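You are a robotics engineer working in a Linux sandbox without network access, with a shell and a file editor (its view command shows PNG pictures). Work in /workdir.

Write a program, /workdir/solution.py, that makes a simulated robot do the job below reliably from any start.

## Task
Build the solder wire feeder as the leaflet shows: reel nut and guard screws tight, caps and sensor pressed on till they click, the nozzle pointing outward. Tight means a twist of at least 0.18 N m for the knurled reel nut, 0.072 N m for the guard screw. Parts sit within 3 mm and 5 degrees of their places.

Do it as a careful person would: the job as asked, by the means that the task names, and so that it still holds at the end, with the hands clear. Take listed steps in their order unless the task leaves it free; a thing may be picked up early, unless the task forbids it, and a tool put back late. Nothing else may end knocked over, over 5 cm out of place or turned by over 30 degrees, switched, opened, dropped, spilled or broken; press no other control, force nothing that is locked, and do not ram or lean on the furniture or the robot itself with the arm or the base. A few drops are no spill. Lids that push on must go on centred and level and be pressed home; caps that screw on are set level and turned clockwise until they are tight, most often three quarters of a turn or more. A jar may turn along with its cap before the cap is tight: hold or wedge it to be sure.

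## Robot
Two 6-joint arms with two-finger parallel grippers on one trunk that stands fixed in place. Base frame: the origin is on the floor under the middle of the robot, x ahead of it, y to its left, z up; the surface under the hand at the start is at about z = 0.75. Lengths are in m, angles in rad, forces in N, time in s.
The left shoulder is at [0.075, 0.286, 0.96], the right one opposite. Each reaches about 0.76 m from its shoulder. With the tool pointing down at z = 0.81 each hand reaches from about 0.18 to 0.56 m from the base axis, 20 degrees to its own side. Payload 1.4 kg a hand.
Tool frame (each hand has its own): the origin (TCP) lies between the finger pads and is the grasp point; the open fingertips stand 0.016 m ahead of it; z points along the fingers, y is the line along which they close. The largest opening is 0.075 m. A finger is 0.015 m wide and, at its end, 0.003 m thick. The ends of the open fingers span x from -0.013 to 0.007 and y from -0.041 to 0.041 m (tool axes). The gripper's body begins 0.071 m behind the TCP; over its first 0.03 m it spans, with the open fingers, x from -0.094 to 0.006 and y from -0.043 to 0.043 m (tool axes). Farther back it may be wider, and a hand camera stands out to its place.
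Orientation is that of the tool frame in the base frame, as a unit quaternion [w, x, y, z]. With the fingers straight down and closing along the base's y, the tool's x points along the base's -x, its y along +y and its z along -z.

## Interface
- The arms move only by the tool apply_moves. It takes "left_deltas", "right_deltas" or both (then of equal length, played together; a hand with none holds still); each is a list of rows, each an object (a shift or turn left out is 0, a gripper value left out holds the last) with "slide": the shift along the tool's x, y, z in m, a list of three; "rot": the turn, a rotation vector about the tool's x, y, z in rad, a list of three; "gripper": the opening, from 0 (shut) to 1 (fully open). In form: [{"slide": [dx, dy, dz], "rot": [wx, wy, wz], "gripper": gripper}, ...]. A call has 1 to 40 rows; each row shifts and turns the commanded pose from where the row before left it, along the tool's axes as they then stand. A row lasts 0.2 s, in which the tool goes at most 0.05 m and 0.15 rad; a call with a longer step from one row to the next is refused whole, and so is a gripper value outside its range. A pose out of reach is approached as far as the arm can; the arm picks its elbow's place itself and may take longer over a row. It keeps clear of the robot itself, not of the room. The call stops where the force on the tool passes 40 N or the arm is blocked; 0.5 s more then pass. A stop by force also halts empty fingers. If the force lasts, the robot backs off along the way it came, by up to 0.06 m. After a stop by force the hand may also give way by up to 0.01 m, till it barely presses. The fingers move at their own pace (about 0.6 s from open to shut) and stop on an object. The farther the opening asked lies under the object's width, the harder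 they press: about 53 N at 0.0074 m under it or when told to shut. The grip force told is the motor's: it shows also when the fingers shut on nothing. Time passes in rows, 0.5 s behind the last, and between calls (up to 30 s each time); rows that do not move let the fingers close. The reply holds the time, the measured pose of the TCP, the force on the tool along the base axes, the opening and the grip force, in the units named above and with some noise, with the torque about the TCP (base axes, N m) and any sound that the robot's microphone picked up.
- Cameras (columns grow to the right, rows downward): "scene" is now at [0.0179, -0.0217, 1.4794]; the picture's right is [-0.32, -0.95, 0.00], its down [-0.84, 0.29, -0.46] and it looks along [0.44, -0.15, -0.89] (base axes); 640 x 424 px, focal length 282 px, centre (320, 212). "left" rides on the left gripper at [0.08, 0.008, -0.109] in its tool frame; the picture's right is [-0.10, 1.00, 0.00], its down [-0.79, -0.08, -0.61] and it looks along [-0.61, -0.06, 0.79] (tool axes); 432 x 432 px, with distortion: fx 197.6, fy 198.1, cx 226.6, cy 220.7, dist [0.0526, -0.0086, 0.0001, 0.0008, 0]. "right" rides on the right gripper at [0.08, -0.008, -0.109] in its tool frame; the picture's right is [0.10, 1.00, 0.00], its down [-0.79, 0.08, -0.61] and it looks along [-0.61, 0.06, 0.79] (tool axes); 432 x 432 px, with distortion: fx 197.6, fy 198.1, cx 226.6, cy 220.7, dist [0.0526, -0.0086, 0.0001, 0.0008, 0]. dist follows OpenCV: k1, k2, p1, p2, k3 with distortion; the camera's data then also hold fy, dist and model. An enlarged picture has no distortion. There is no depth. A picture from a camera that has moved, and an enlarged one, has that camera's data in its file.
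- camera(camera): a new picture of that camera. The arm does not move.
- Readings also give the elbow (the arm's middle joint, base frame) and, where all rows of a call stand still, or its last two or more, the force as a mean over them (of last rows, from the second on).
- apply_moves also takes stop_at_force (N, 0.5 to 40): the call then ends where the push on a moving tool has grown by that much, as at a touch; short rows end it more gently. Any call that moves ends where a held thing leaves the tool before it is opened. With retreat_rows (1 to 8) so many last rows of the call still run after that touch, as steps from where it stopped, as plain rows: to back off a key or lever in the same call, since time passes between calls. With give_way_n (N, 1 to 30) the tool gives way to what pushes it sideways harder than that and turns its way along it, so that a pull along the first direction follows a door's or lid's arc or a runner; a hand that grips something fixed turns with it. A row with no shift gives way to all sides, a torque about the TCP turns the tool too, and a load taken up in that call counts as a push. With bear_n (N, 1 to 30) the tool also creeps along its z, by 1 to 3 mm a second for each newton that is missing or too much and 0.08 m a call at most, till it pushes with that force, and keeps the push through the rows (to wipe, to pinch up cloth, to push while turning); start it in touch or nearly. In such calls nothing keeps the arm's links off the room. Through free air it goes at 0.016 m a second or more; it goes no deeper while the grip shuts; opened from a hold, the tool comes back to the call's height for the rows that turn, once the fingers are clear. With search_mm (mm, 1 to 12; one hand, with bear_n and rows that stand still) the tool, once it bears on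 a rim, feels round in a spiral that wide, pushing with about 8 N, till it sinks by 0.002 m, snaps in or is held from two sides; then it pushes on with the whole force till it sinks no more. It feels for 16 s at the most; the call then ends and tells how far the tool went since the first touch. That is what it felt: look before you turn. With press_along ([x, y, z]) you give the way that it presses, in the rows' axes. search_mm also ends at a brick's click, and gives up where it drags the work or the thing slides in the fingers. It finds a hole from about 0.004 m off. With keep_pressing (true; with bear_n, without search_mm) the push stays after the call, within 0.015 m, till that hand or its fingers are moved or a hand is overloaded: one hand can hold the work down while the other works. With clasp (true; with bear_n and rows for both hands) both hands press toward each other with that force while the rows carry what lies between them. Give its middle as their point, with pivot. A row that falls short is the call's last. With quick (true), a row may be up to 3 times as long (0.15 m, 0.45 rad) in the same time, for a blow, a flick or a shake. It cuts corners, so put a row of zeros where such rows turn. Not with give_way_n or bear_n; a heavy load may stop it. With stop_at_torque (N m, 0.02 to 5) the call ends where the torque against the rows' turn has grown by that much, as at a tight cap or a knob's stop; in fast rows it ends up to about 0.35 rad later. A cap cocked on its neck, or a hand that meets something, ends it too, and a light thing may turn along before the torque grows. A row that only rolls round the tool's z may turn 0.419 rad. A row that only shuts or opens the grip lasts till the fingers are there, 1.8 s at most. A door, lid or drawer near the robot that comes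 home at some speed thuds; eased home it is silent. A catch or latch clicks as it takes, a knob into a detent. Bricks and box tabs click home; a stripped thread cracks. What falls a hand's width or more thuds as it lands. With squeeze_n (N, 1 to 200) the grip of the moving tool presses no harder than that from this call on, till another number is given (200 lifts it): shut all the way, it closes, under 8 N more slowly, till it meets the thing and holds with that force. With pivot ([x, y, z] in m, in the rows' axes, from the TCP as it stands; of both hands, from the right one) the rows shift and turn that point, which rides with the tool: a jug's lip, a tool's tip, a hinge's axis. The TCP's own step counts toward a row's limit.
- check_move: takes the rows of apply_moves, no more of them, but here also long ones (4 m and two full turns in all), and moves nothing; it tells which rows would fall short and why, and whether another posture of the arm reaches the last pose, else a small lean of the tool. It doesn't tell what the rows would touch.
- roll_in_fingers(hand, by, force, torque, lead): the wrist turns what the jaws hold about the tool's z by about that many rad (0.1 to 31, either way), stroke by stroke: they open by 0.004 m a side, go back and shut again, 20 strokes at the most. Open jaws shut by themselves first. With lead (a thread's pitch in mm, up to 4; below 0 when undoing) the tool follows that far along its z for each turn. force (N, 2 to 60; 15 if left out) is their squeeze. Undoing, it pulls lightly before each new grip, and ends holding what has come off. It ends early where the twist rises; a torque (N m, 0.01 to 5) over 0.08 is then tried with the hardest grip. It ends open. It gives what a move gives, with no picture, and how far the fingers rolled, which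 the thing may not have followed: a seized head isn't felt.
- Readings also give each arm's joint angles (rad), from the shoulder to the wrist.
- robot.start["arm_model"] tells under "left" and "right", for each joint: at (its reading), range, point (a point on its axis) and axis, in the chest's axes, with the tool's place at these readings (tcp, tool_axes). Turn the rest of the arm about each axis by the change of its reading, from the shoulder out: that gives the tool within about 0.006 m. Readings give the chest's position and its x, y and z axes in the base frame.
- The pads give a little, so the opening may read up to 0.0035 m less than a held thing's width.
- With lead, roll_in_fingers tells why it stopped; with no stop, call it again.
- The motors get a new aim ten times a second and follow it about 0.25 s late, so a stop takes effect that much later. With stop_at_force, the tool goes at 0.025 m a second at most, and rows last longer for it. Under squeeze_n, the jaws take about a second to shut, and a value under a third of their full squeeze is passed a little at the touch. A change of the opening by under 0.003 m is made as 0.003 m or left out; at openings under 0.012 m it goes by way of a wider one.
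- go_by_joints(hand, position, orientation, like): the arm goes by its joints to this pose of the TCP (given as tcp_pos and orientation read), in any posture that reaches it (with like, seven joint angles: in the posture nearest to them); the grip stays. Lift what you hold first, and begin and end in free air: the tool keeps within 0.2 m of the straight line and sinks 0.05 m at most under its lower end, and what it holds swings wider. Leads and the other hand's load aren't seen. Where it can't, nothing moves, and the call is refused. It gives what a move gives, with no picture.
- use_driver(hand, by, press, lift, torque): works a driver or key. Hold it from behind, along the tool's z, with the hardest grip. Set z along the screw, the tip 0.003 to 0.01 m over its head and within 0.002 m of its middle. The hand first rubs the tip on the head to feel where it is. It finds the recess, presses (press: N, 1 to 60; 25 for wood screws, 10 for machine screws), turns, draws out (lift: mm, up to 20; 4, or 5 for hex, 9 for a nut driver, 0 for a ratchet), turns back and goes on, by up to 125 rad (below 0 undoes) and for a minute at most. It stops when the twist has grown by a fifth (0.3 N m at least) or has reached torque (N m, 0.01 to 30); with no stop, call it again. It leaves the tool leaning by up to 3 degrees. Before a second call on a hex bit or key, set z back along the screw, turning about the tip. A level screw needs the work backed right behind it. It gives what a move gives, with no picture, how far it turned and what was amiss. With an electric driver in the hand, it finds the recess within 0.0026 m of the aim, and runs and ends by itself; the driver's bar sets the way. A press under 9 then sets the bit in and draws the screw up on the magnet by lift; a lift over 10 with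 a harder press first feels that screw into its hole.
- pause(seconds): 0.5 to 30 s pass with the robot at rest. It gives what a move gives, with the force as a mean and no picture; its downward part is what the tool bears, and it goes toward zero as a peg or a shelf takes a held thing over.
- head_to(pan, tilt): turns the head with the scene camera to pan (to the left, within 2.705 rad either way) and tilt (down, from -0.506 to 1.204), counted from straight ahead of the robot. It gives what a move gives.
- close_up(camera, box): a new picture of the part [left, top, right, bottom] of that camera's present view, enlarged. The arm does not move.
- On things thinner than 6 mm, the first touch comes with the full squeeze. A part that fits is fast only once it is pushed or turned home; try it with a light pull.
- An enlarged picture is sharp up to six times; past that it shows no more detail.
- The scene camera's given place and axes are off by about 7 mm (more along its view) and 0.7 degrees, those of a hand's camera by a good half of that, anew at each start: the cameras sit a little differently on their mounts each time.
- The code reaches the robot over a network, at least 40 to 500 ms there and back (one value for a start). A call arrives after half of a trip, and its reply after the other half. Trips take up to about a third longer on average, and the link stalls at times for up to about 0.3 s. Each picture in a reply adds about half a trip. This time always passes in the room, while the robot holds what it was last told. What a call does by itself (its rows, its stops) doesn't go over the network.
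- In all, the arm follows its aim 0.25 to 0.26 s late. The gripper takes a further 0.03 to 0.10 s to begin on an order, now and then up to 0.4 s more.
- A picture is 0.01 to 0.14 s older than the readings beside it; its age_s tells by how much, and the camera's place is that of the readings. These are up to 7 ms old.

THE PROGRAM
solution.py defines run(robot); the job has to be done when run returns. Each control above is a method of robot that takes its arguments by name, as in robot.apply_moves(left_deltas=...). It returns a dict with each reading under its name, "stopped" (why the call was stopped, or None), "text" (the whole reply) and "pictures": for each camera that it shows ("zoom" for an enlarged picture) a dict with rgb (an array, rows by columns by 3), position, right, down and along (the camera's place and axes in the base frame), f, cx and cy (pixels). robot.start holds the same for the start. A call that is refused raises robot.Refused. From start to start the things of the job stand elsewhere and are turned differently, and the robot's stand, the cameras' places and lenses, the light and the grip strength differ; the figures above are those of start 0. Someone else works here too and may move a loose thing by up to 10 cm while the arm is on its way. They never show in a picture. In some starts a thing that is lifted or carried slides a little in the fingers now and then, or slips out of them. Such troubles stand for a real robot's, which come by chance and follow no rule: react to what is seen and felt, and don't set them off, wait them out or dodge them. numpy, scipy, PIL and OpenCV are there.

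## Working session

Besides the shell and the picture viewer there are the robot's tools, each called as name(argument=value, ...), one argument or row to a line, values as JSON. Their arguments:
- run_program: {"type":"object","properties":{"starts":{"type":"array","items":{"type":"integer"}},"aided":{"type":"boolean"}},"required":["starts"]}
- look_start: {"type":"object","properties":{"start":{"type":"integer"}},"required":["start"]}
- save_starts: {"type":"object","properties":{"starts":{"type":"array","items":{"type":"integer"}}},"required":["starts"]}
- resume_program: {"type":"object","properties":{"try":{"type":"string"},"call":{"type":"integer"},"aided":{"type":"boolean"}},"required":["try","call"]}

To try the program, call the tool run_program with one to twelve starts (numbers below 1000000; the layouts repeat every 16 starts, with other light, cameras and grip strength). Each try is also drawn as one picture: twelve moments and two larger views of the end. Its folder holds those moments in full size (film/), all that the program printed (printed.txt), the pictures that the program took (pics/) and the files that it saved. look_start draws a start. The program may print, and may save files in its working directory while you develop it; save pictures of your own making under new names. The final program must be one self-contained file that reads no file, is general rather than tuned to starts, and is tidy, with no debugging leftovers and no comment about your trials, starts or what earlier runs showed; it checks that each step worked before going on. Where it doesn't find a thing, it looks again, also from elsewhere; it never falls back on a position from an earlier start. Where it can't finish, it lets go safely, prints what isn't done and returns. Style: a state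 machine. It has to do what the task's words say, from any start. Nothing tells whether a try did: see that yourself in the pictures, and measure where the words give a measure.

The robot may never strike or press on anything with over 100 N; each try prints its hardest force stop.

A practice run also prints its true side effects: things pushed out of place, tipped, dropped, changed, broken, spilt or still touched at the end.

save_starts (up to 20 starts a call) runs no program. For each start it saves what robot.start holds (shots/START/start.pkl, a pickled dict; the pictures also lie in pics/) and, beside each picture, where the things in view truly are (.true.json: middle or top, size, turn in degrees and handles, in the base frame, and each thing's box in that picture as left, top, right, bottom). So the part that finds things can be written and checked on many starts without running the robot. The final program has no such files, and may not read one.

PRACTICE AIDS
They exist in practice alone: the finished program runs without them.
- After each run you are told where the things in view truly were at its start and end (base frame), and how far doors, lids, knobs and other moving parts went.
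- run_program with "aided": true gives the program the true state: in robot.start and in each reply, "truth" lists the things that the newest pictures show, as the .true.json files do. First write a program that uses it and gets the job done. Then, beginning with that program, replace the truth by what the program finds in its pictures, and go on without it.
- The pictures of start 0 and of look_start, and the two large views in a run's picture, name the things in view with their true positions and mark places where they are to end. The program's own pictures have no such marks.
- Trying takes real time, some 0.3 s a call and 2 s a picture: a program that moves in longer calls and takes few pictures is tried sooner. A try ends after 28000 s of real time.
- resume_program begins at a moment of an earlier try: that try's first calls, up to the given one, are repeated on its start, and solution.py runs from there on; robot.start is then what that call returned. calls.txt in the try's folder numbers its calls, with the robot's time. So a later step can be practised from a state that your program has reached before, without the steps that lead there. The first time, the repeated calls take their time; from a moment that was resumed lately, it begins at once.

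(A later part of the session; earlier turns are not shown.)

run_program(
  starts=[1],
  aided=true,
)

```text
start 1: the program ran to its end; ended at 2 s after 3 calls; force stops 0; side effects: none; picture: runs/003_start1/film.png
truly, at the start (base frame, m): feeder chassis middle [0.465, -0.18, 0.806], turned 81.0 degrees; brake disc middle [0.677, -0.137, 0.754], turned 67.0 degrees; solder wire reel middle [0.686, 0.119, 0.768], turned -75.0 degrees; reel collar middle [0.35, -0.238, 0.755], turned -167.0 degrees; drive roller middle [0.367, -0.494, 0.756], turned -8.0 degrees; pinch roller middle [0.53, -0.524, 0.756], turned -30.0 degrees; inlet guide middle [0.639, -0.248, 0.764], turned -133.0 degrees; outlet nozzle middle [0.592, -0.033, 0.764], turned -91.0 degrees; roller guard middle [0.435, -0.414, 0.754], turned -90.0 degrees; knurled reel nut middle [0.402, -0.016, 0.757], turned 50.0 degrees; roller cap middle [0.575, -0.54, 0.755], turned -172.0 degrees; wire sensor middle [0.459, 0.102, 0.758], turned -141.0 degrees; guard screw middle [0.422, -0.348, 0.753], turned 155.0 degrees
truly, at the end (base frame, m): feeder chassis middle [0.465, -0.18, 0.806], turned 81.0 degrees; brake disc middle [0.677, -0.137, 0.754], turned 67.0 degrees; solder wire reel middle [0.686, 0.119, 0.768], turned -75.0 degrees; reel collar middle [0.35, -0.238, 0.755], turned -167.0 degrees; drive roller middle [0.367, -0.494, 0.756], turned -8.0 degrees; pinch roller middle [0.53, -0.524, 0.756], turned -30.0 degrees; inlet guide middle [0.639, -0.248, 0.764], turned -133.0 degrees; outlet nozzle middle [0.592, -0.033, 0.764], turned -91.0 degrees; roller guard middle [0.435, -0.414, 0.754], turned -90.0 degrees; knurled reel nut middle [0.402, -0.016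, 0.757], turned 50.0 degrees; roller cap middle [0.575, -0.54, 0.755], turned -172.0 degrees; wire sensor middle [0.459, 0.102, 0.758], turned -141.0 degrees; guard screw middle [0.422, -0.348, 0.753], turned 155.0 degrees
3.85 times; it has an f, cx and cy of its own
{'position': array([ 0.0182, -0.0051,  1.4769]), 'right': array([-0.0779, -0.997 ,  0.    ]), 'down': array([-0.9021,  0.0705, -0.4258]), 'along': array([ 0.4245, -0.0332, -0.9048]), 'f': 1049.2, 'cx': 108.0, 'cy': 817.2, 'age_s': 0.098, 'rgb': (424, 640, 3)}
time_s: 1.8
left_tcp_pos: [0.2677, 0.0604, 0.986]
left_orientation: [0.004, 0.003, 1.0, -0.001]
left_ft_force: [-0.6, 0.1, -0.3]
left_torque: [0.0, -0.04, 0.0]
left_gripper_width: 0.0749
left_grip_force: 0.1
left_joint angles: [0.763, 0.286, 0.0, 1.473, 1.377, 1.574, 0.757]
left_elbow: [0.128, 0.2351, 1.2128]
right_tcp_pos: [0.2102, -0.5074, 1.0124]
right_orientation: [-0.002, 0.002, 1.0, -0.004]
right_ft_force: [0.0, -0.1, -0.2]
right_torque: [-0.03, -0.02, -0.01]
right_gripper_width: 0.0749
right_grip_force: 0.1
right_joint angles: [-0.813, 0.047, 0.0, 1.649, 1.44, 1.58, -0.812]
right_elbow: [0.0819, -0.3239, 1.224]
chest position: [-0.0001, -0.0, 0.9602]
chest axes: [[1.0, 0.0, 0.0], [0.0, 1.0, 0.0], [0.0, 0.0, 1.0]]
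head pan, tilt: [-0.248, 0.651]
dict_keys([])
3.03 times; it has an f, cx and cy of its own
```

```bash
cd /workdir; ls -R runs/003_start1; cat runs/003_start1/calls.txt
```

```text
runs/003_start1:
calls.txt
film
film.png
pics
printed.txt
solution.py

runs/003_start1/film:
00_0s.png
01_0s.png
02_0s.png
03_0s.png
04_0s.png
05_0s.png
06_2s.png
07_2s.png
08_2s.png
09_2s.png
10_2s.png
11_2s.png

runs/003_start1/pics:
000_left.json
000_left.png
000_right.json
000_right.png
000_scene.json
000_scene.png
001_zoom.json
001_zoom.png
003_zoom.json
003_zoom.png
1 0.1 s close_up
2 1.8 s head_to
3 2.0 s close_up
```

View /workdir/runs/003_start1/pics/003_zoom.png

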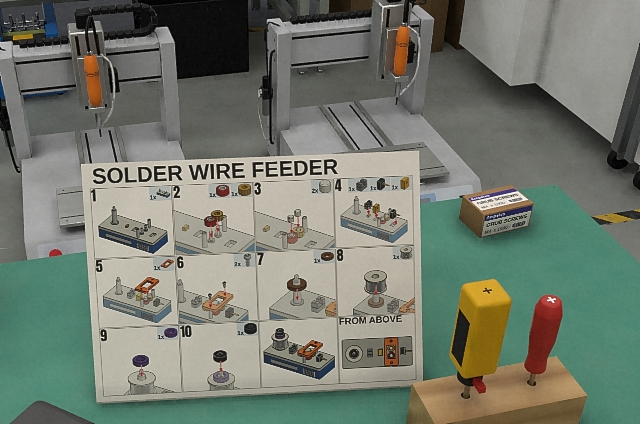

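View /workdir/runs/003_start1/film.png

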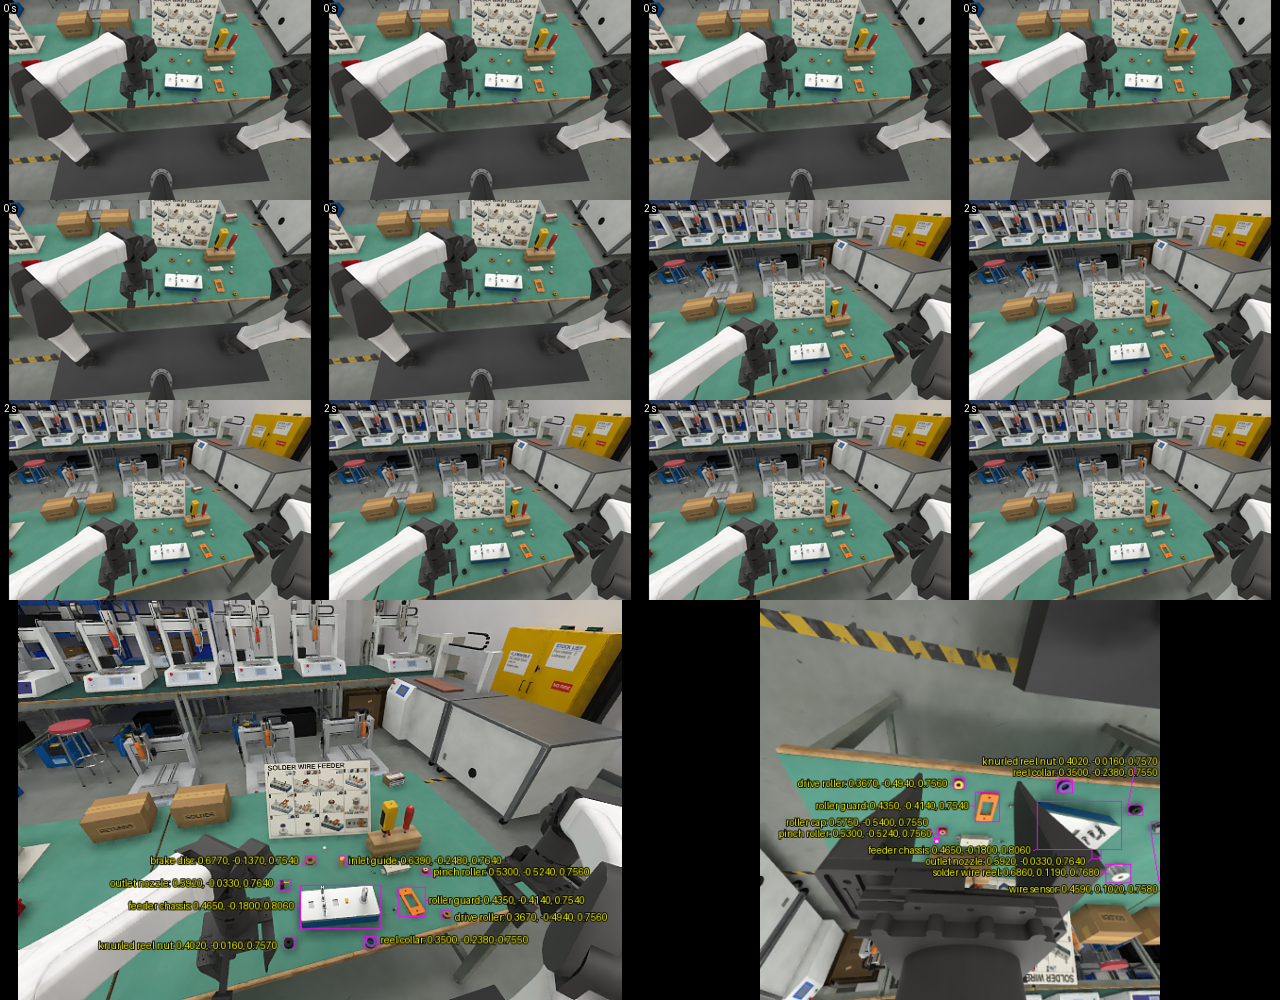

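```bash
cd /workdir; cat > solution.py <<'E'
def run(robot):
    r=robot.head_to(pan=-0.25, tilt=0.65)
    for box in [[258,176,322,218],[314,174,378,216],[258,212,322,254],[314,212,378,254],[295,290,395,350],[370,210,450,310]]:
        r=robot.close_up(camera="scene", box=box)
        print(r['text'])
    print(r.get('truth'))
E
```

```text
(no output)
```

run_program(
  starts=[1],
  aided=true,
)

```text
start 1: the program ran to its end; ended at 3 s after 7 calls; force stops 0; side effects: none; picture: runs/004_start1/film.png
truly, at the start (base frame, m): feeder chassis middle [0.465, -0.18, 0.806], turned 81.0 degrees; brake disc middle [0.677, -0.137, 0.754], turned 67.0 degrees; solder wire reel middle [0.686, 0.119, 0.768], turned -75.0 degrees; reel collar middle [0.35, -0.238, 0.755], turned -167.0 degrees; drive roller middle [0.367, -0.494, 0.756], turned -8.0 degrees; pinch roller middle [0.53, -0.524, 0.756], turned -30.0 degrees; inlet guide middle [0.639, -0.248, 0.764], turned -133.0 degrees; outlet nozzle middle [0.592, -0.033, 0.764], turned -91.0 degrees; roller guard middle [0.435, -0.414, 0.754], turned -90.0 degrees; knurled reel nut middle [0.402, -0.016, 0.757], turned 50.0 degrees; roller cap middle [0.575, -0.54, 0.755], turned -172.0 degrees; wire sensor middle [0.459, 0.102, 0.758], turned -141.0 degrees; guard screw middle [0.422, -0.348, 0.753], turned 155.0 degrees
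truly, at the end (base frame, m): feeder chassis middle [0.465, -0.18, 0.806], turned 81.0 degrees; brake disc middle [0.677, -0.137, 0.754], turned 67.0 degrees; solder wire reel middle [0.686, 0.119, 0.768], turned -75.0 degrees; reel collar middle [0.35, -0.238, 0.755], turned -167.0 degrees; drive roller middle [0.367, -0.494, 0.756], turned -8.0 degrees; pinch roller middle [0.53, -0.524, 0.756], turned -30.0 degrees; inlet guide middle [0.639, -0.248, 0.764], turned -133.0 degrees; outlet nozzle middle [0.592, -0.033, 0.764], turned -91.0 degrees; roller guard middle [0.435, -0.414, 0.754], turned -90.0 degrees; knurled reel nut middle [0.402, -0.016, 0.757], turned 50.0 degrees; roller cap middle [0.575, -0.54, 0.755], turned -172.0 degrees; wire sensor middle [0.459, 0.102, 0.758], turned -141.0 degrees; guard screw middle [0.422, -0.348, 0.753], turned 155.0 degrees; guard screw middle [0.567, -0.343, 0.753], turned 168.0 degrees
10.00 times; it has an f, cx and cy of its own
10.00 times; it has an f, cx and cy of its own
10.00 times; it has an f, cx and cy of its own
10.00 times; it has an f, cx and cy of its own
6.40 times; it has an f, cx and cy of its own
4.24 times; it has an f, cx and cy of its own
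[{'name': 'feeder chassis', 'centre': [0.465, -0.18, 0.806], 'size': [0.23, 0.096, 0.112], 'yaw': 81.0, 'tilt': 0, 'foot_top_z': [0.75, 0.862]}, {'name': 'brake disc', 'centre': [0.677, -0.137, 0.754], 'size': [0.04, 0.04, 0.008], 'yaw': 67.0, 'tilt': 0, 'foot_top_z': [0.75, 0.758]}, {'name': 'solder wire reel', 'centre': [0.686, 0.119, 0.768], 'size': [0.056, 0.056, 0.036], 'yaw': -75.0, 'tilt': 0, 'foot_top_z': [0.75, 0.786]}, {'name': 'reel collar', 'centre': [0.35, -0.238, 0.755], 'size': [0.032, 0.032, 0.01], 'yaw': -167.0, 'tilt': 0, 'foot_top_z': [0.75, 0.76]}, {'name': 'drive roller', 'centre': [0.367, -0.494, 0.756], 'size': [0.024, 0.024, 0.012], 'yaw': -8.0, 'tilt': 0, 'foot_top_z': [0.75, 0.762]}, {'name': 'pinch roller', 'centre': [0.53, -0.524, 0.756], 'size': [0.024, 0.024, 0.012], 'yaw': -30.0, 'tilt': 0, 'foot_top_z': [0.75, 0.762]}, {'name': 'inlet guide', 'centre': [0.639, -0.248, 0.764], 'size': [0.014, 0.022, 0.028], 'yaw': -133.0, 'tilt': 0, 'foot_top_z': [0.75, 0.778]}, {'name': 'outlet nozzle', 'centre': [0.592, -0.033, 0.764], 'size': [0.037, 0.022, 0.028], 'yaw': -91.0, 'tilt': 0, 'foot_top_z': [0.75, 0.778]}, {'name': 'roller guard', 'centre': [0.435, -0.414, 0.754], 'size': [0.046, 0.092, 0.008], 'yaw': -90.0, 'tilt': 0, 'foot_top_z': [0.75, 0.758]}, {'name': 'knurled reel nut', 'centre': [0.402, -0.016, 0.757], 'size': [0.028, 0.028, 0.015], 'yaw': 50.0, 'tilt': 0, 'foot_top_z': [0.75, 0.765]}, {'name': 'roller cap', 'centre': [0.575, -0.54, 0.755], 'size': [0.013, 0.013, 0.01], 'yaw': -172.0, 'tilt': 0, 'foot_top_z': [0.75, 0.76]}, {'name': 'wire sensor', 'centre': [0.459, 0.102, 0.758], 'size': [0.016, 0.028, 0.022], 'yaw': -141.0, 'tilt': 90, 'foot_top_z': [0.75, 0.766]}, {'name': 'guard screw', 'centre': [0.422, -0.348, 0.753], 'size': [0.009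, 0.009, 0.016], 'yaw': 155.0, 'tilt': 78, 'foot_top_z': [0.746, 0.761]}, {'name': 'guard screw', 'centre': [0.567, -0.343, 0.753], 'size': [0.009, 0.009, 0.016], 'yaw': 168.0, 'tilt': 78, 'foot_top_z': [0.746, 0.761]}]
```

```bash
cd /workdir; mkdir -p tmp; cat > mont.py <<'E'
import sys
from PIL import Image
def mont(files,out,cols=2,scale=1):
    ims=[Image.open(f).convert('RGB') for f in files]
    w=max(i.width for i in ims);h=max(i.height for i in ims)
    rows=(len(ims)+cols-1)//cols
    M=Image.new('RGB',(w*cols,h*rows))
    for k,i in enumerate(ims): M.paste(i,((k%cols)*w,(k//cols)*h))
    if scale!=1: M=M.resize((int(M.width*scale),int(M.height*scale)),Image.LANCZOS)
    M.save(out)
if __name__=='__main__':
    mont(sys.argv[4:],sys.argv[1],int(sys.argv[2]),float(sys.argv[3]))
E
python3 mont.py tmp/a.png 2 1.2 runs/004_start1/pics/00{2,3,4,5}_zoom.png; python3 mont.py tmp/b.png 2 1.2 runs/004_start1/pics/00{6,7}_zoom.png
```

```text
(no output)
```

View /workdir/tmp/a.png

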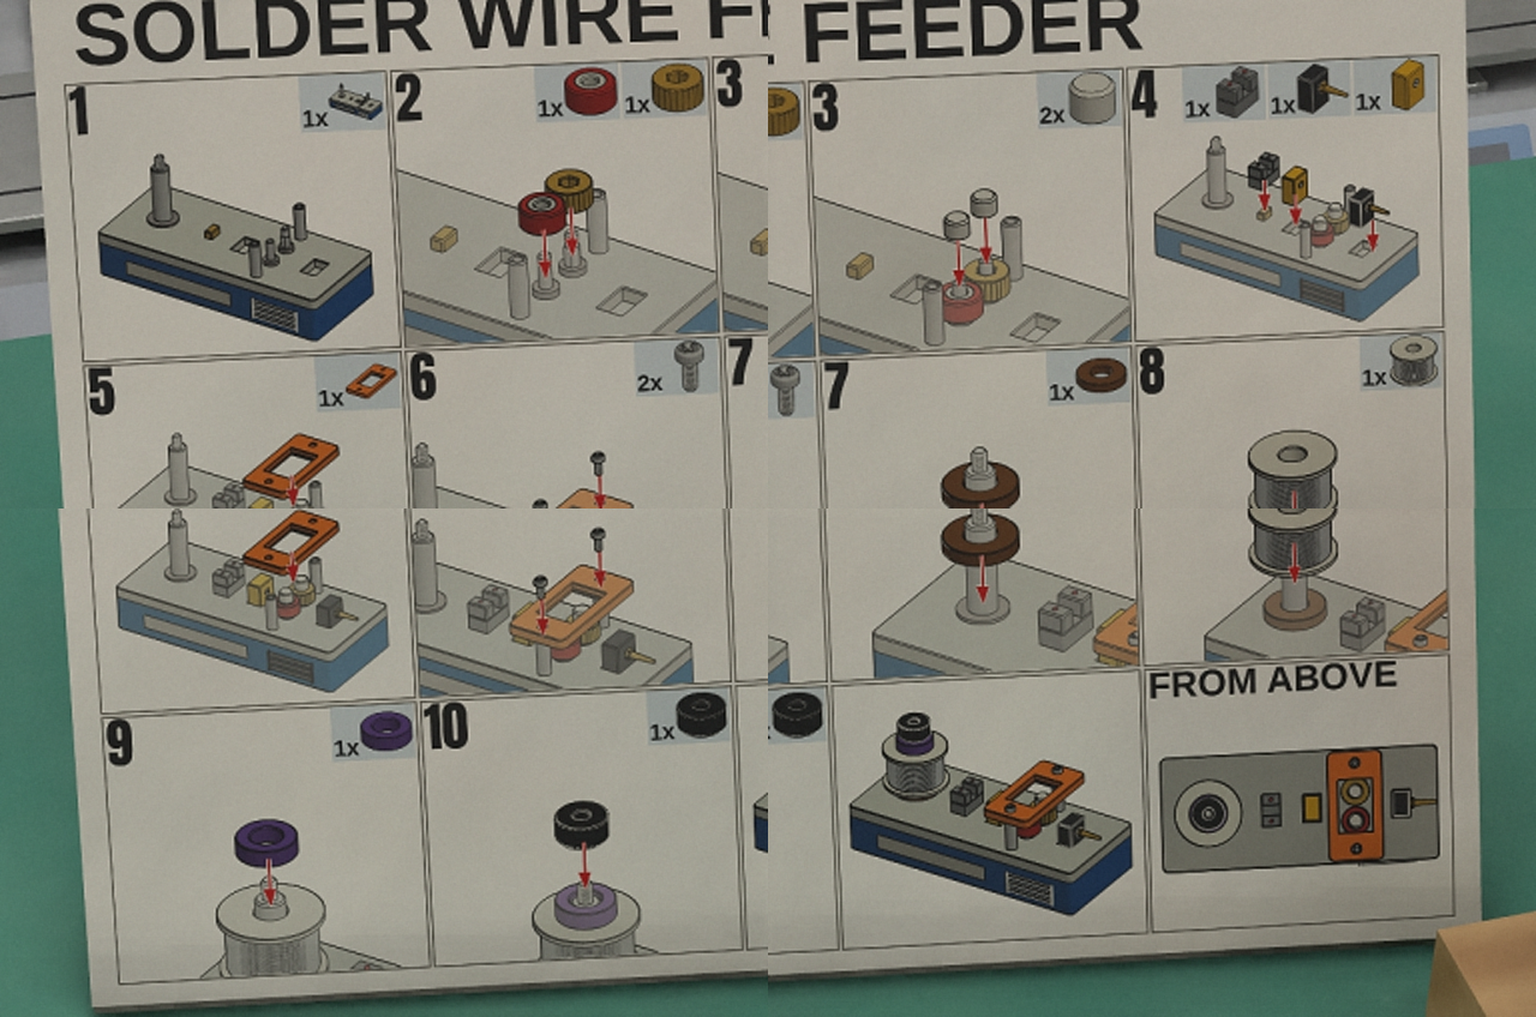

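View /workdir/tmp/b.png

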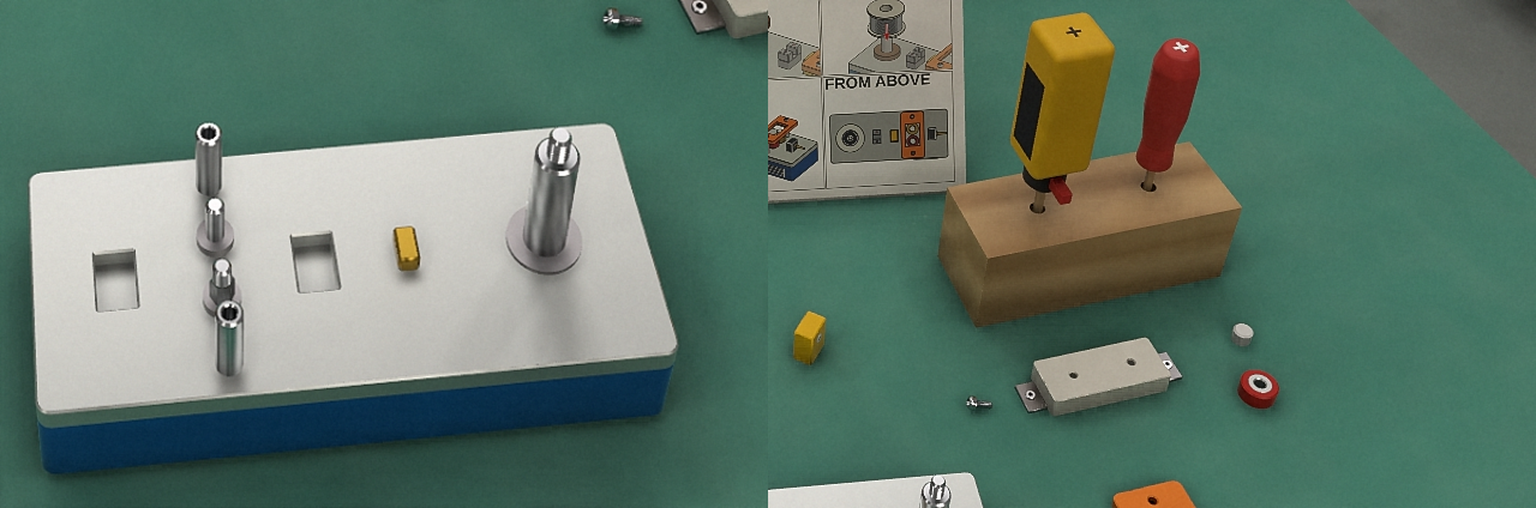

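```bash
cd /workdir; cat > kin0.py <<'E'
import numpy as np, pickle, json
from scipy.spatial.transform import Rotation as Rot
s=pickle.load(open('shots/0/start.pkl','rb'))
for h in ('left','right'):
    m=s['arm_model'][h]
    # bring to zero config
    P=np.array(m['point']);A=np.array(m['axis']);q=np.array(m['at'])
    T=np.eye(4);T[:3,:3]=np.array(m['tool_axes']).T;T[:3,3]=m['tcp']
    q0=np.array([0,0,0,np.pi/2,np.pi/2,np.pi/2,0])
    M=np.eye(4)
    for i in range(7):
        if i==2: continue
        print(h,i,np.round(M[:3,:3]@P[i]+M[:3,3],4),np.round(M[:3,:3]@A[i],4))
        R=Rot.from_rotvec(A[i]/np.linalg.norm(A[i])*(q0[i]-q[i])).as_matrix()
        E=np.eye(4);E[:3,:3]=R;E[:3,3]=P[i]-R@P[i]
        M=M@E
    print(np.round(M@T,4))
for k in range(16):
    s=pickle.load(open(f'shots/{k}/start.pkl','rb'))
    print(k,s['chest position'],s['left_tcp_pos'],s['right_tcp_pos'],s['head pan, tilt'],s['arm_model']['left']['point'][0], s['pictures']['left']['f'],s['pictures']['left']['cx'],s['pictures']['left']['cy'],s['pictures']['right']['f'],s['pictures']['scene']['f'])
E
python3 kin0.py
```

```text
left 0 [ 0.06    0.3    -0.0409] [ 0.  0. -1.]
left 1 [0.08 0.3  0.  ] [-0.  1.  0.]
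left 3 [0.0801 0.3    0.264 ] [-0.  1. -0.]
left 4 [0.325  0.3    0.3239] [-0.  1.  0.]
left 5 [0.3645 0.3    0.25  ] [1. 0. 0.]
left 6 [0.3251 0.3    0.2146] [0.e+00 1.e-04 1.e+00]
[[-1.00e+00  0.00e+00 -0.00e+00  2.81e-01]
 [ 0.00e+00  1.00e+00 -1.00e-04  3.00e-01]
 [-0.00e+00 -1.00e-04 -1.00e+00  8.37e-02]
 [ 0.00e+00  0.00e+00  0.00e+00  1.00e+00]]
right 0 [ 0.06   -0.3    -0.0409] [0. 0. 1.]
right 1 [ 0.08 -0.3   0.  ] [-1.e-04  1.e+00  0.e+00]
right 3 [ 0.08  -0.3    0.264] [-1.e-04  1.e+00  0.e+00]
right 4 [ 0.325 -0.3    0.324] [-1.e-04  1.e+00  0.e+00]
right 5 [ 0.3645 -0.3     0.25  ] [-1.e+00 -1.e-04 -1.e-04]
right 6 [ 0.325  -0.3     0.2147] [ 0. -0. -1.]
[[-1.00e+00 -1.00e-04  0.00e+00  2.81e-01]
 [-1.00e-04  1.00e+00 -0.00e+00 -3.00e-01]
 [ 0.00e+00 -0.00e+00 -1.00e+00  8.37e-02]
 [ 0.00e+00  0.00e+00  0.00e+00  1.00e+00]]
0 [-0.0, 0.0, 0.9602] [0.2648, 0.0685, 0.9862] [0.3006, -0.1458, 0.986] [-0.328, 1.091] [0.06, 0.3, -0.0409] 197.6 226.6 220.7 197.6 282.2
1 [-0.0001, -0.0, 0.9602] [0.2677, 0.0603, 0.986] [0.21, -0.5074, 1.0124] [-0.079, 1.131] [0.06, 0.3, -0.0409] 197.6 226.6 220.7 197.6 272.2
2 [0.0, 0.0001, 0.9599] [0.3125, 0.1215, 0.9851] [0.2912, -0.1627, 1.0119] [-0.169, 1.063] [0.06, 0.3, -0.0409] 197.6 226.6 220.7 197.6 268.4
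3 [0.0, -0.0001, 0.9599] [0.3087, 0.1274, 0.9863] [0.3064, -0.1327, 0.9864] [-0.215, 1.054] [0.06, 0.3, -0.0409] 197.6 226.6 220.7 197.6 312.1
4 [0.0001, -0.0001, 0.9601] [0.2941, 0.4035, 0.9825] [0.3135, -0.2397, 0.9849] [-0.766, 1.028] [0.06, 0.3, -0.0409] 197.6 226.6 220.7 197.6 300.5
5 [0.0002, -0.0, 0.9601] [0.2733, 0.0231, 0.9862] [0.3009, -0.2571, 0.9857] [-0.468, 1.038] [0.06, 0.3, -0.0409] 197.6 226.6 220.7 197.6 271.8
6 [0.0, -0.0002, 0.96] [0.2646, 0.0719, 0.9861] [0.2769, -0.1866, 1.0324] [-0.304, 0.972] [0.06, 0.3, -0.0409] 197.6 226.6 220.7 197.6 239.1
7 [0.0001, 0.0, 0.9599] [0.289, 0.1694, 0.986] [0.2771, -0.4414, 0.9846] [-0.15, 1.004] [0.06, 0.3, -0.0409] 197.6 226.6 220.7 197.6 282.5
8 [-0.0, 0.0002, 0.9599] [0.2841, 0.2757, 0.9857] [0.3104, -0.3682, 0.9834] [0.216, 1.058] [0.06, 0.3, -0.0409] 197.6 226.6 220.7 197.6 312.2
9 [-0.0001, -0.0, 0.96] [0.3111, 0.1212, 0.986] [0.3112, -0.1249, 0.9859] [-0.237, 0.993] [0.06, 0.3, -0.0409] 197.6 226.6 220.7 197.6 318.8
10 [-0.0001, 0.0, 0.96] [0.3082, 0.1291, 0.9861] [0.2562, -0.0936, 1.03] [-0.318, 1.098] [0.06, 0.3, -0.0409] 197.6 226.6 220.7 197.6 290.6
11 [0.0001, 0.0, 0.9599] [0.2814, 0.4286, 0.9829] [0.316, -0.2371, 0.9861] [-0.197, 1.091] [0.06, 0.3, -0.0409] 197.6 226.6 220.7 197.6 248.7
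12 [-0.0, 0.0001, 0.96] [0.2726, 0.0313, 0.986] [0.3212, -0.2292, 0.9863] [-0.435, 1.011] [0.06, 0.3, -0.0409] 197.6 226.6 220.7 197.6 257.8
13 [0.0001, 0.0, 0.96] [0.2642, 0.0723, 0.9847] [0.2911, -0.1631, 0.9849] [-0.241, 1.131] [0.06, 0.3, -0.0409] 197.6 226.6 220.7 197.6 274.7
14 [-0.0, -0.0, 0.9599] [0.2892, 0.1657, 1.0322] [0.2718, -0.4508, 0.9851] [-0.347, 0.918] [0.06, 0.3, -0.0409] 197.6 226.6 220.7 197.6 277.5
15 [-0.0001, 0.0, 0.96] [0.3328, 0.2124, 0.9851] [0.2946, -0.4102, 0.9836] [-0.035, 1.084] [0.06, 0.3, -0.0409] 197.6 226.6 220.7 197.6 294.7
```

```bash
cd /workdir; python3 mont.py tmp/a.png 3 1 shots/{2,3,4,5,6,7,8,9,12}/pics/000_scene.png
```

```text
(no output)
```

View /workdir/tmp/a.png

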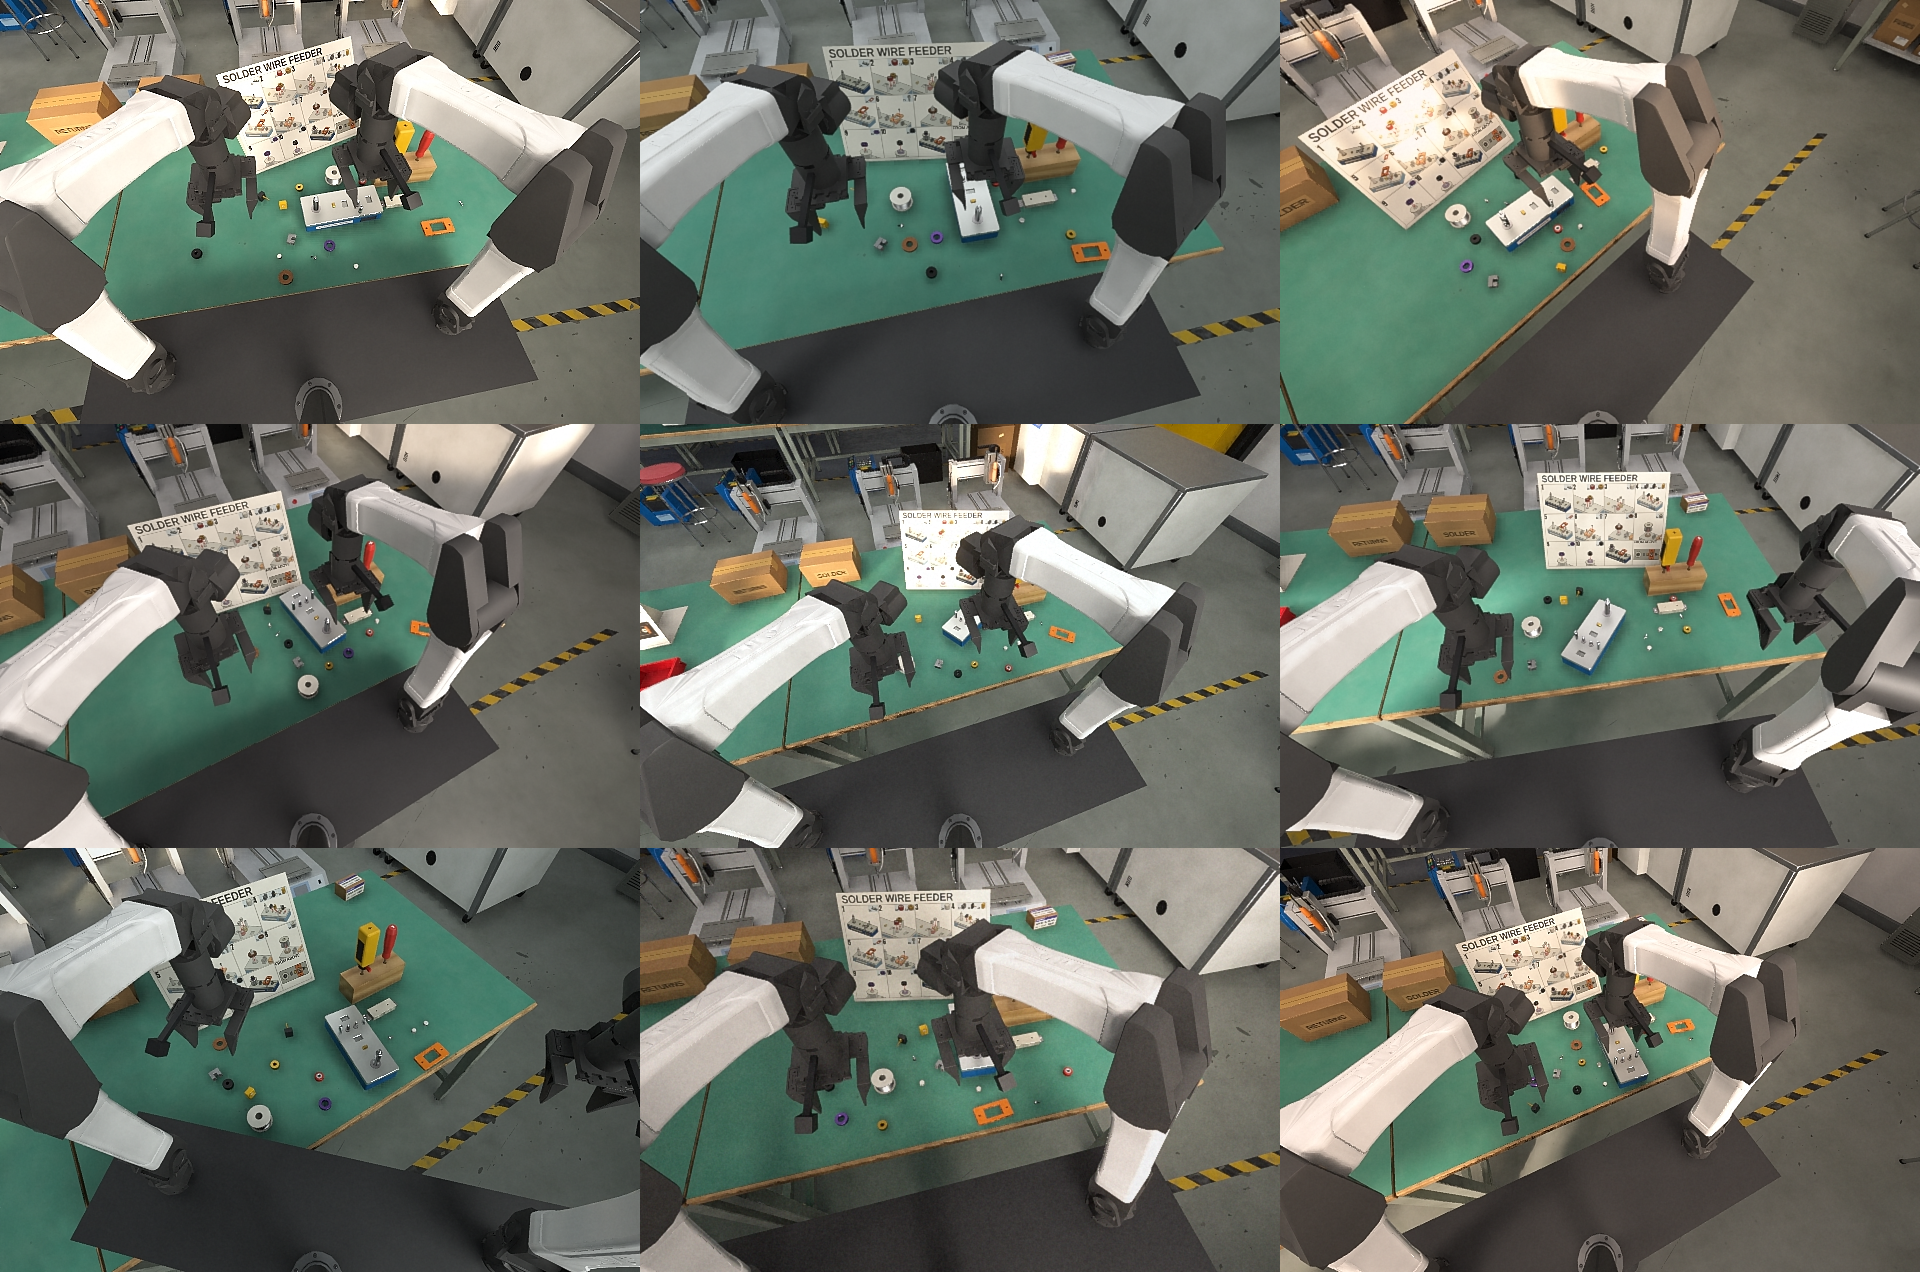

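```bash
cd /workdir; cat > solution.py <<'E'
import numpy as np, time
def run(robot):
    def show(r,t=''):
        print(t,r['time_s'],r['right_tcp_pos'],r['right_orientation'],r['right_ft_force'],r['right_joint angles'],r['right_gripper_width'],r['stopped'],list(r['pictures']), round(time.time()-t0,1))
    t0=time.time()
    def mv(rows,t='',**k):
        r=robot.apply_moves(right_deltas=rows,**k); show(r,t); return r
    r=mv([{}]); print(r['text']); print(r.keys())
    print(robot.check_move(right_deltas=[{'slide':[-0.5,0,0]}]))
    mv([{'slide':[-0.02,0.02,0.0]}]*8,'go')
    mv([{'slide':[0,0,0.02]}]*6,'down')
    mv([{}]*3,'still')
    for i in range(8): mv([{'slide':[0.001,0,0]}],'x+1')
    for i in range(8): mv([{'slide':[-0.001,0,0]}],'x-1')
    for i in range(8): mv([{'slide':[0,0.001,0]}],'y+1')
    for i in range(8): mv([{'slide':[0,-0.001,0]}],'y-1')
    for i in range(8): mv([{'slide':[0,0,-0.001]}],'z-1')
    for i in range(8): mv([{'slide':[0,0,0.001]}],'z+1')
    r=robot.pause(seconds=2); show(r,'pause')
    for g in (1,0.5,0.2,0):
        r=mv([{'gripper':g}],'grip')
        r=robot.camera(camera='right'); print(r['text'])
        r=robot.close_up(camera='right',box=[126,120,326,320]); print(r['text'],round(time.time()-t0,1))
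E
```

```text
(no output)
```

run_program(
  starts=[1],
)

```text
start 1: the program ran to its end; ended at 60 s after 66 calls; force stops 0; side effects: none; picture: runs/005_start1/film.png
truly, at the start (base frame, m): feeder chassis middle [0.465, -0.18, 0.806], turned 81.0 degrees; brake disc middle [0.677, -0.137, 0.754], turned 67.0 degrees; solder wire reel middle [0.686, 0.119, 0.768], turned -75.0 degrees; reel collar middle [0.35, -0.238, 0.755], turned -167.0 degrees; drive roller middle [0.367, -0.494, 0.756], turned -8.0 degrees; pinch roller middle [0.53, -0.524, 0.756], turned -30.0 degrees; inlet guide middle [0.639, -0.248, 0.764], turned -133.0 degrees; outlet nozzle middle [0.592, -0.033, 0.764], turned -91.0 degrees; roller guard middle [0.435, -0.414, 0.754], turned -90.0 degrees; knurled reel nut middle [0.402, -0.016, 0.757], turned 50.0 degrees; roller cap middle [0.575, -0.54, 0.755], turned -172.0 degrees; wire sensor middle [0.459, 0.102, 0.758], turned -141.0 degrees; guard screw middle [0.422, -0.348, 0.753], turned 155.0 degrees
truly, at the end (base frame, m): feeder chassis middle [0.465, -0.18, 0.806], turned 81.0 degrees; brake disc middle [0.677, -0.137, 0.754], turned 67.0 degrees; solder wire reel middle [0.686, 0.119, 0.768], turned -75.0 degrees; reel collar middle [0.35, -0.238, 0.755], turned -167.0 degrees; drive roller middle [0.367, -0.494, 0.756], turned -8.0 degrees; pinch roller middle [0.53, -0.524, 0.756], turned -30.0 degrees; inlet guide middle [0.639, -0.248, 0.764], turned -133.0 degrees; outlet nozzle middle [0.592, -0.033, 0.764], turned -91.0 degrees; roller guard middle [0.435, -0.414, 0.754], turned -90.0 degrees; knurled reel nut middle [0.402, -0.016, 0.757], turned 50.0 degrees; roller cap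 middle [0.575, -0.54, 0.755], turned -172.0 degrees; wire sensor middle [0.459, 0.102, 0.758], turned -141.0 degrees; guard screw middle [0.422, -0.348, 0.753], turned 155.0 degrees; way bar (green end pushed in: it drives in; red: o middle [0.659, -0.42, 0.858], slid to 0.005 (shut -0.005, open 0.005); electric cross screwdriver middle [0.664, -0.42, 0.909], turned -90.0 degrees; electric cross screwdriver shaft middle [0.665, -0.42, 0.805], turned to -0.0 degrees (shut 0.0, open 360.0)
truly, parts that move: way bar (green end pushed in: it drives in; red: o slides from -5 (shut) to 5 (open) mm: 5 at the start, 5 to 5 on the way, 5 at the end; electric cross screwdriver shaft turns from 0 (shut) to 360 (open) degrees: -0 at the start, -0 to -0 on the way, -0 at the end
[] 47.4
z-1 42.1 [0.3708, -0.3476, 0.8954] [-0.002, 0.003, 1.0, -0.002] [0.0, -0.1, -1.5] [-0.133, 0.375, 0.0, 1.719, 1.051, 1.574, -0.127] 0.0749 None [] 48.5
z-1 43.0 [0.3711, -0.3476, 0.8964] [-0.002, 0.003, 1.0, -0.002] [0.2, -1.5, -2.2] [-0.133, 0.374, 0.0, 1.714, 1.058, 1.574, -0.127] 0.0749 None [] 49.6
z+1 43.9 [0.3709, -0.3481, 0.8965] [-0.001, 0.003, 1.0, -0.002] [3.6, 0.5, 0.5] [-0.134, 0.372, 0.0, 1.716, 1.056, 1.574, -0.127] 0.0749 None [] 51.5
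z+1 44.8 [0.3707, -0.348, 0.8963] [-0.002, 0.003, 1.0, -0.002] [1.5, 0.1, 0.0] [-0.133, 0.372, 0.0, 1.717, 1.056, 1.574, -0.127] 0.0749 None [] 52.6
z+1 45.7 [0.3703, -0.3479, 0.896] [-0.002, 0.003, 1.0, -0.002] [1.3, -0.1, 0.6] [-0.133, 0.372, 0.0, 1.719, 1.054, 1.574, -0.127] 0.0749 None [] 53.5
z+1 46.6 [0.3703, -0.3475, 0.8948] [-0.002, 0.003, 1.0, -0.002] [-1.7, 0.3, -0.1] [-0.133, 0.374, 0.0, 1.723, 1.049, 1.574, -0.127] 0.0749 None [] 54.5
z+1 47.5 [0.3696, -0.3475, 0.8942] [-0.003, 0.003, 1.0, -0.002] [1.3, -0.3, 0.9] [-0.133, 0.372, 0.0, 1.726, 1.047, 1.574, -0.127] 0.0749 None [] 55.6
z+1 48.4 [0.3699, -0.3475, 0.8939] [-0.002, 0.003, 1.0, -0.002] [0.5, -0.2, 0.6] [-0.133, 0.374, 0.0, 1.726, 1.045, 1.574, -0.127] 0.0749 None [] 56.6
z+1 49.4 [0.3696, -0.3477, 0.8924] [-0.002, 0.003, 1.0, -0.002] [-3.3, 0.8, 0.2] [-0.133, 0.374, 0.0, 1.733, 1.038, 1.574, -0.127] 0.0749 None [] 58.4
z+1 50.3 [0.3702, -0.3481, 0.8913] [-0.001, 0.003, 1.0, -0.002] [0.5, 0.4, 0.4] [-0.134, 0.375, 0.0, 1.733, 1.035, 1.574, -0.127] 0.0749 None [] 59.5
pause 53.0 [0.3699, -0.348, 0.8911] [-0.002, 0.003, 1.0, -0.002] [0.1, 0.6, 1.0] [-0.134, 0.375, 0.0, 1.735, 1.035, 1.574, -0.127] 0.0749 None [] 62.2
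grip 53.9 [0.3699, -0.348, 0.8911] [-0.002, 0.003, 1.0, -0.002] [0.3, -0.7, 0.3] [-0.134, 0.375, 0.0, 1.735, 1.035, 1.574, -0.127] 0.0749 None [] 63.2
taken
2.19 times; it has an f, cx and cy of its own 66.7
grip 55.6 [0.3696, -0.3481, 0.8912] [-0.003, 0.003, 1.0, -0.003] [0.3, -0.3, 0.5] [-0.133, 0.375, 0.0, 1.737, 1.035, 1.578, -0.127] 0.038 None [] 67.9
taken
2.19 times; it has an f, cx and cy of its own 70.4
grip 57.3 [0.3696, -0.3486, 0.8907] [-0.004, 0.003, 1.0, -0.003] [-2.5, 1.1, -0.2] [-0.134, 0.377, 0.0, 1.735, 1.035, 1.578, -0.127] 0.0148 None [] 71.7
taken
2.19 times; it has an f, cx and cy of its own 74.5
grip 59.0 [0.3706, -0.3485, 0.8908] [-0.003, 0.004, 1.0, -0.003] [-1.3, 0.9, -0.2] [-0.134, 0.379, 0.0, 1.731, 1.035, 1.578, -0.127] 0.0 None [] 75.9
taken
2.19 times; it has an f, cx and cy of its own 78.8
```

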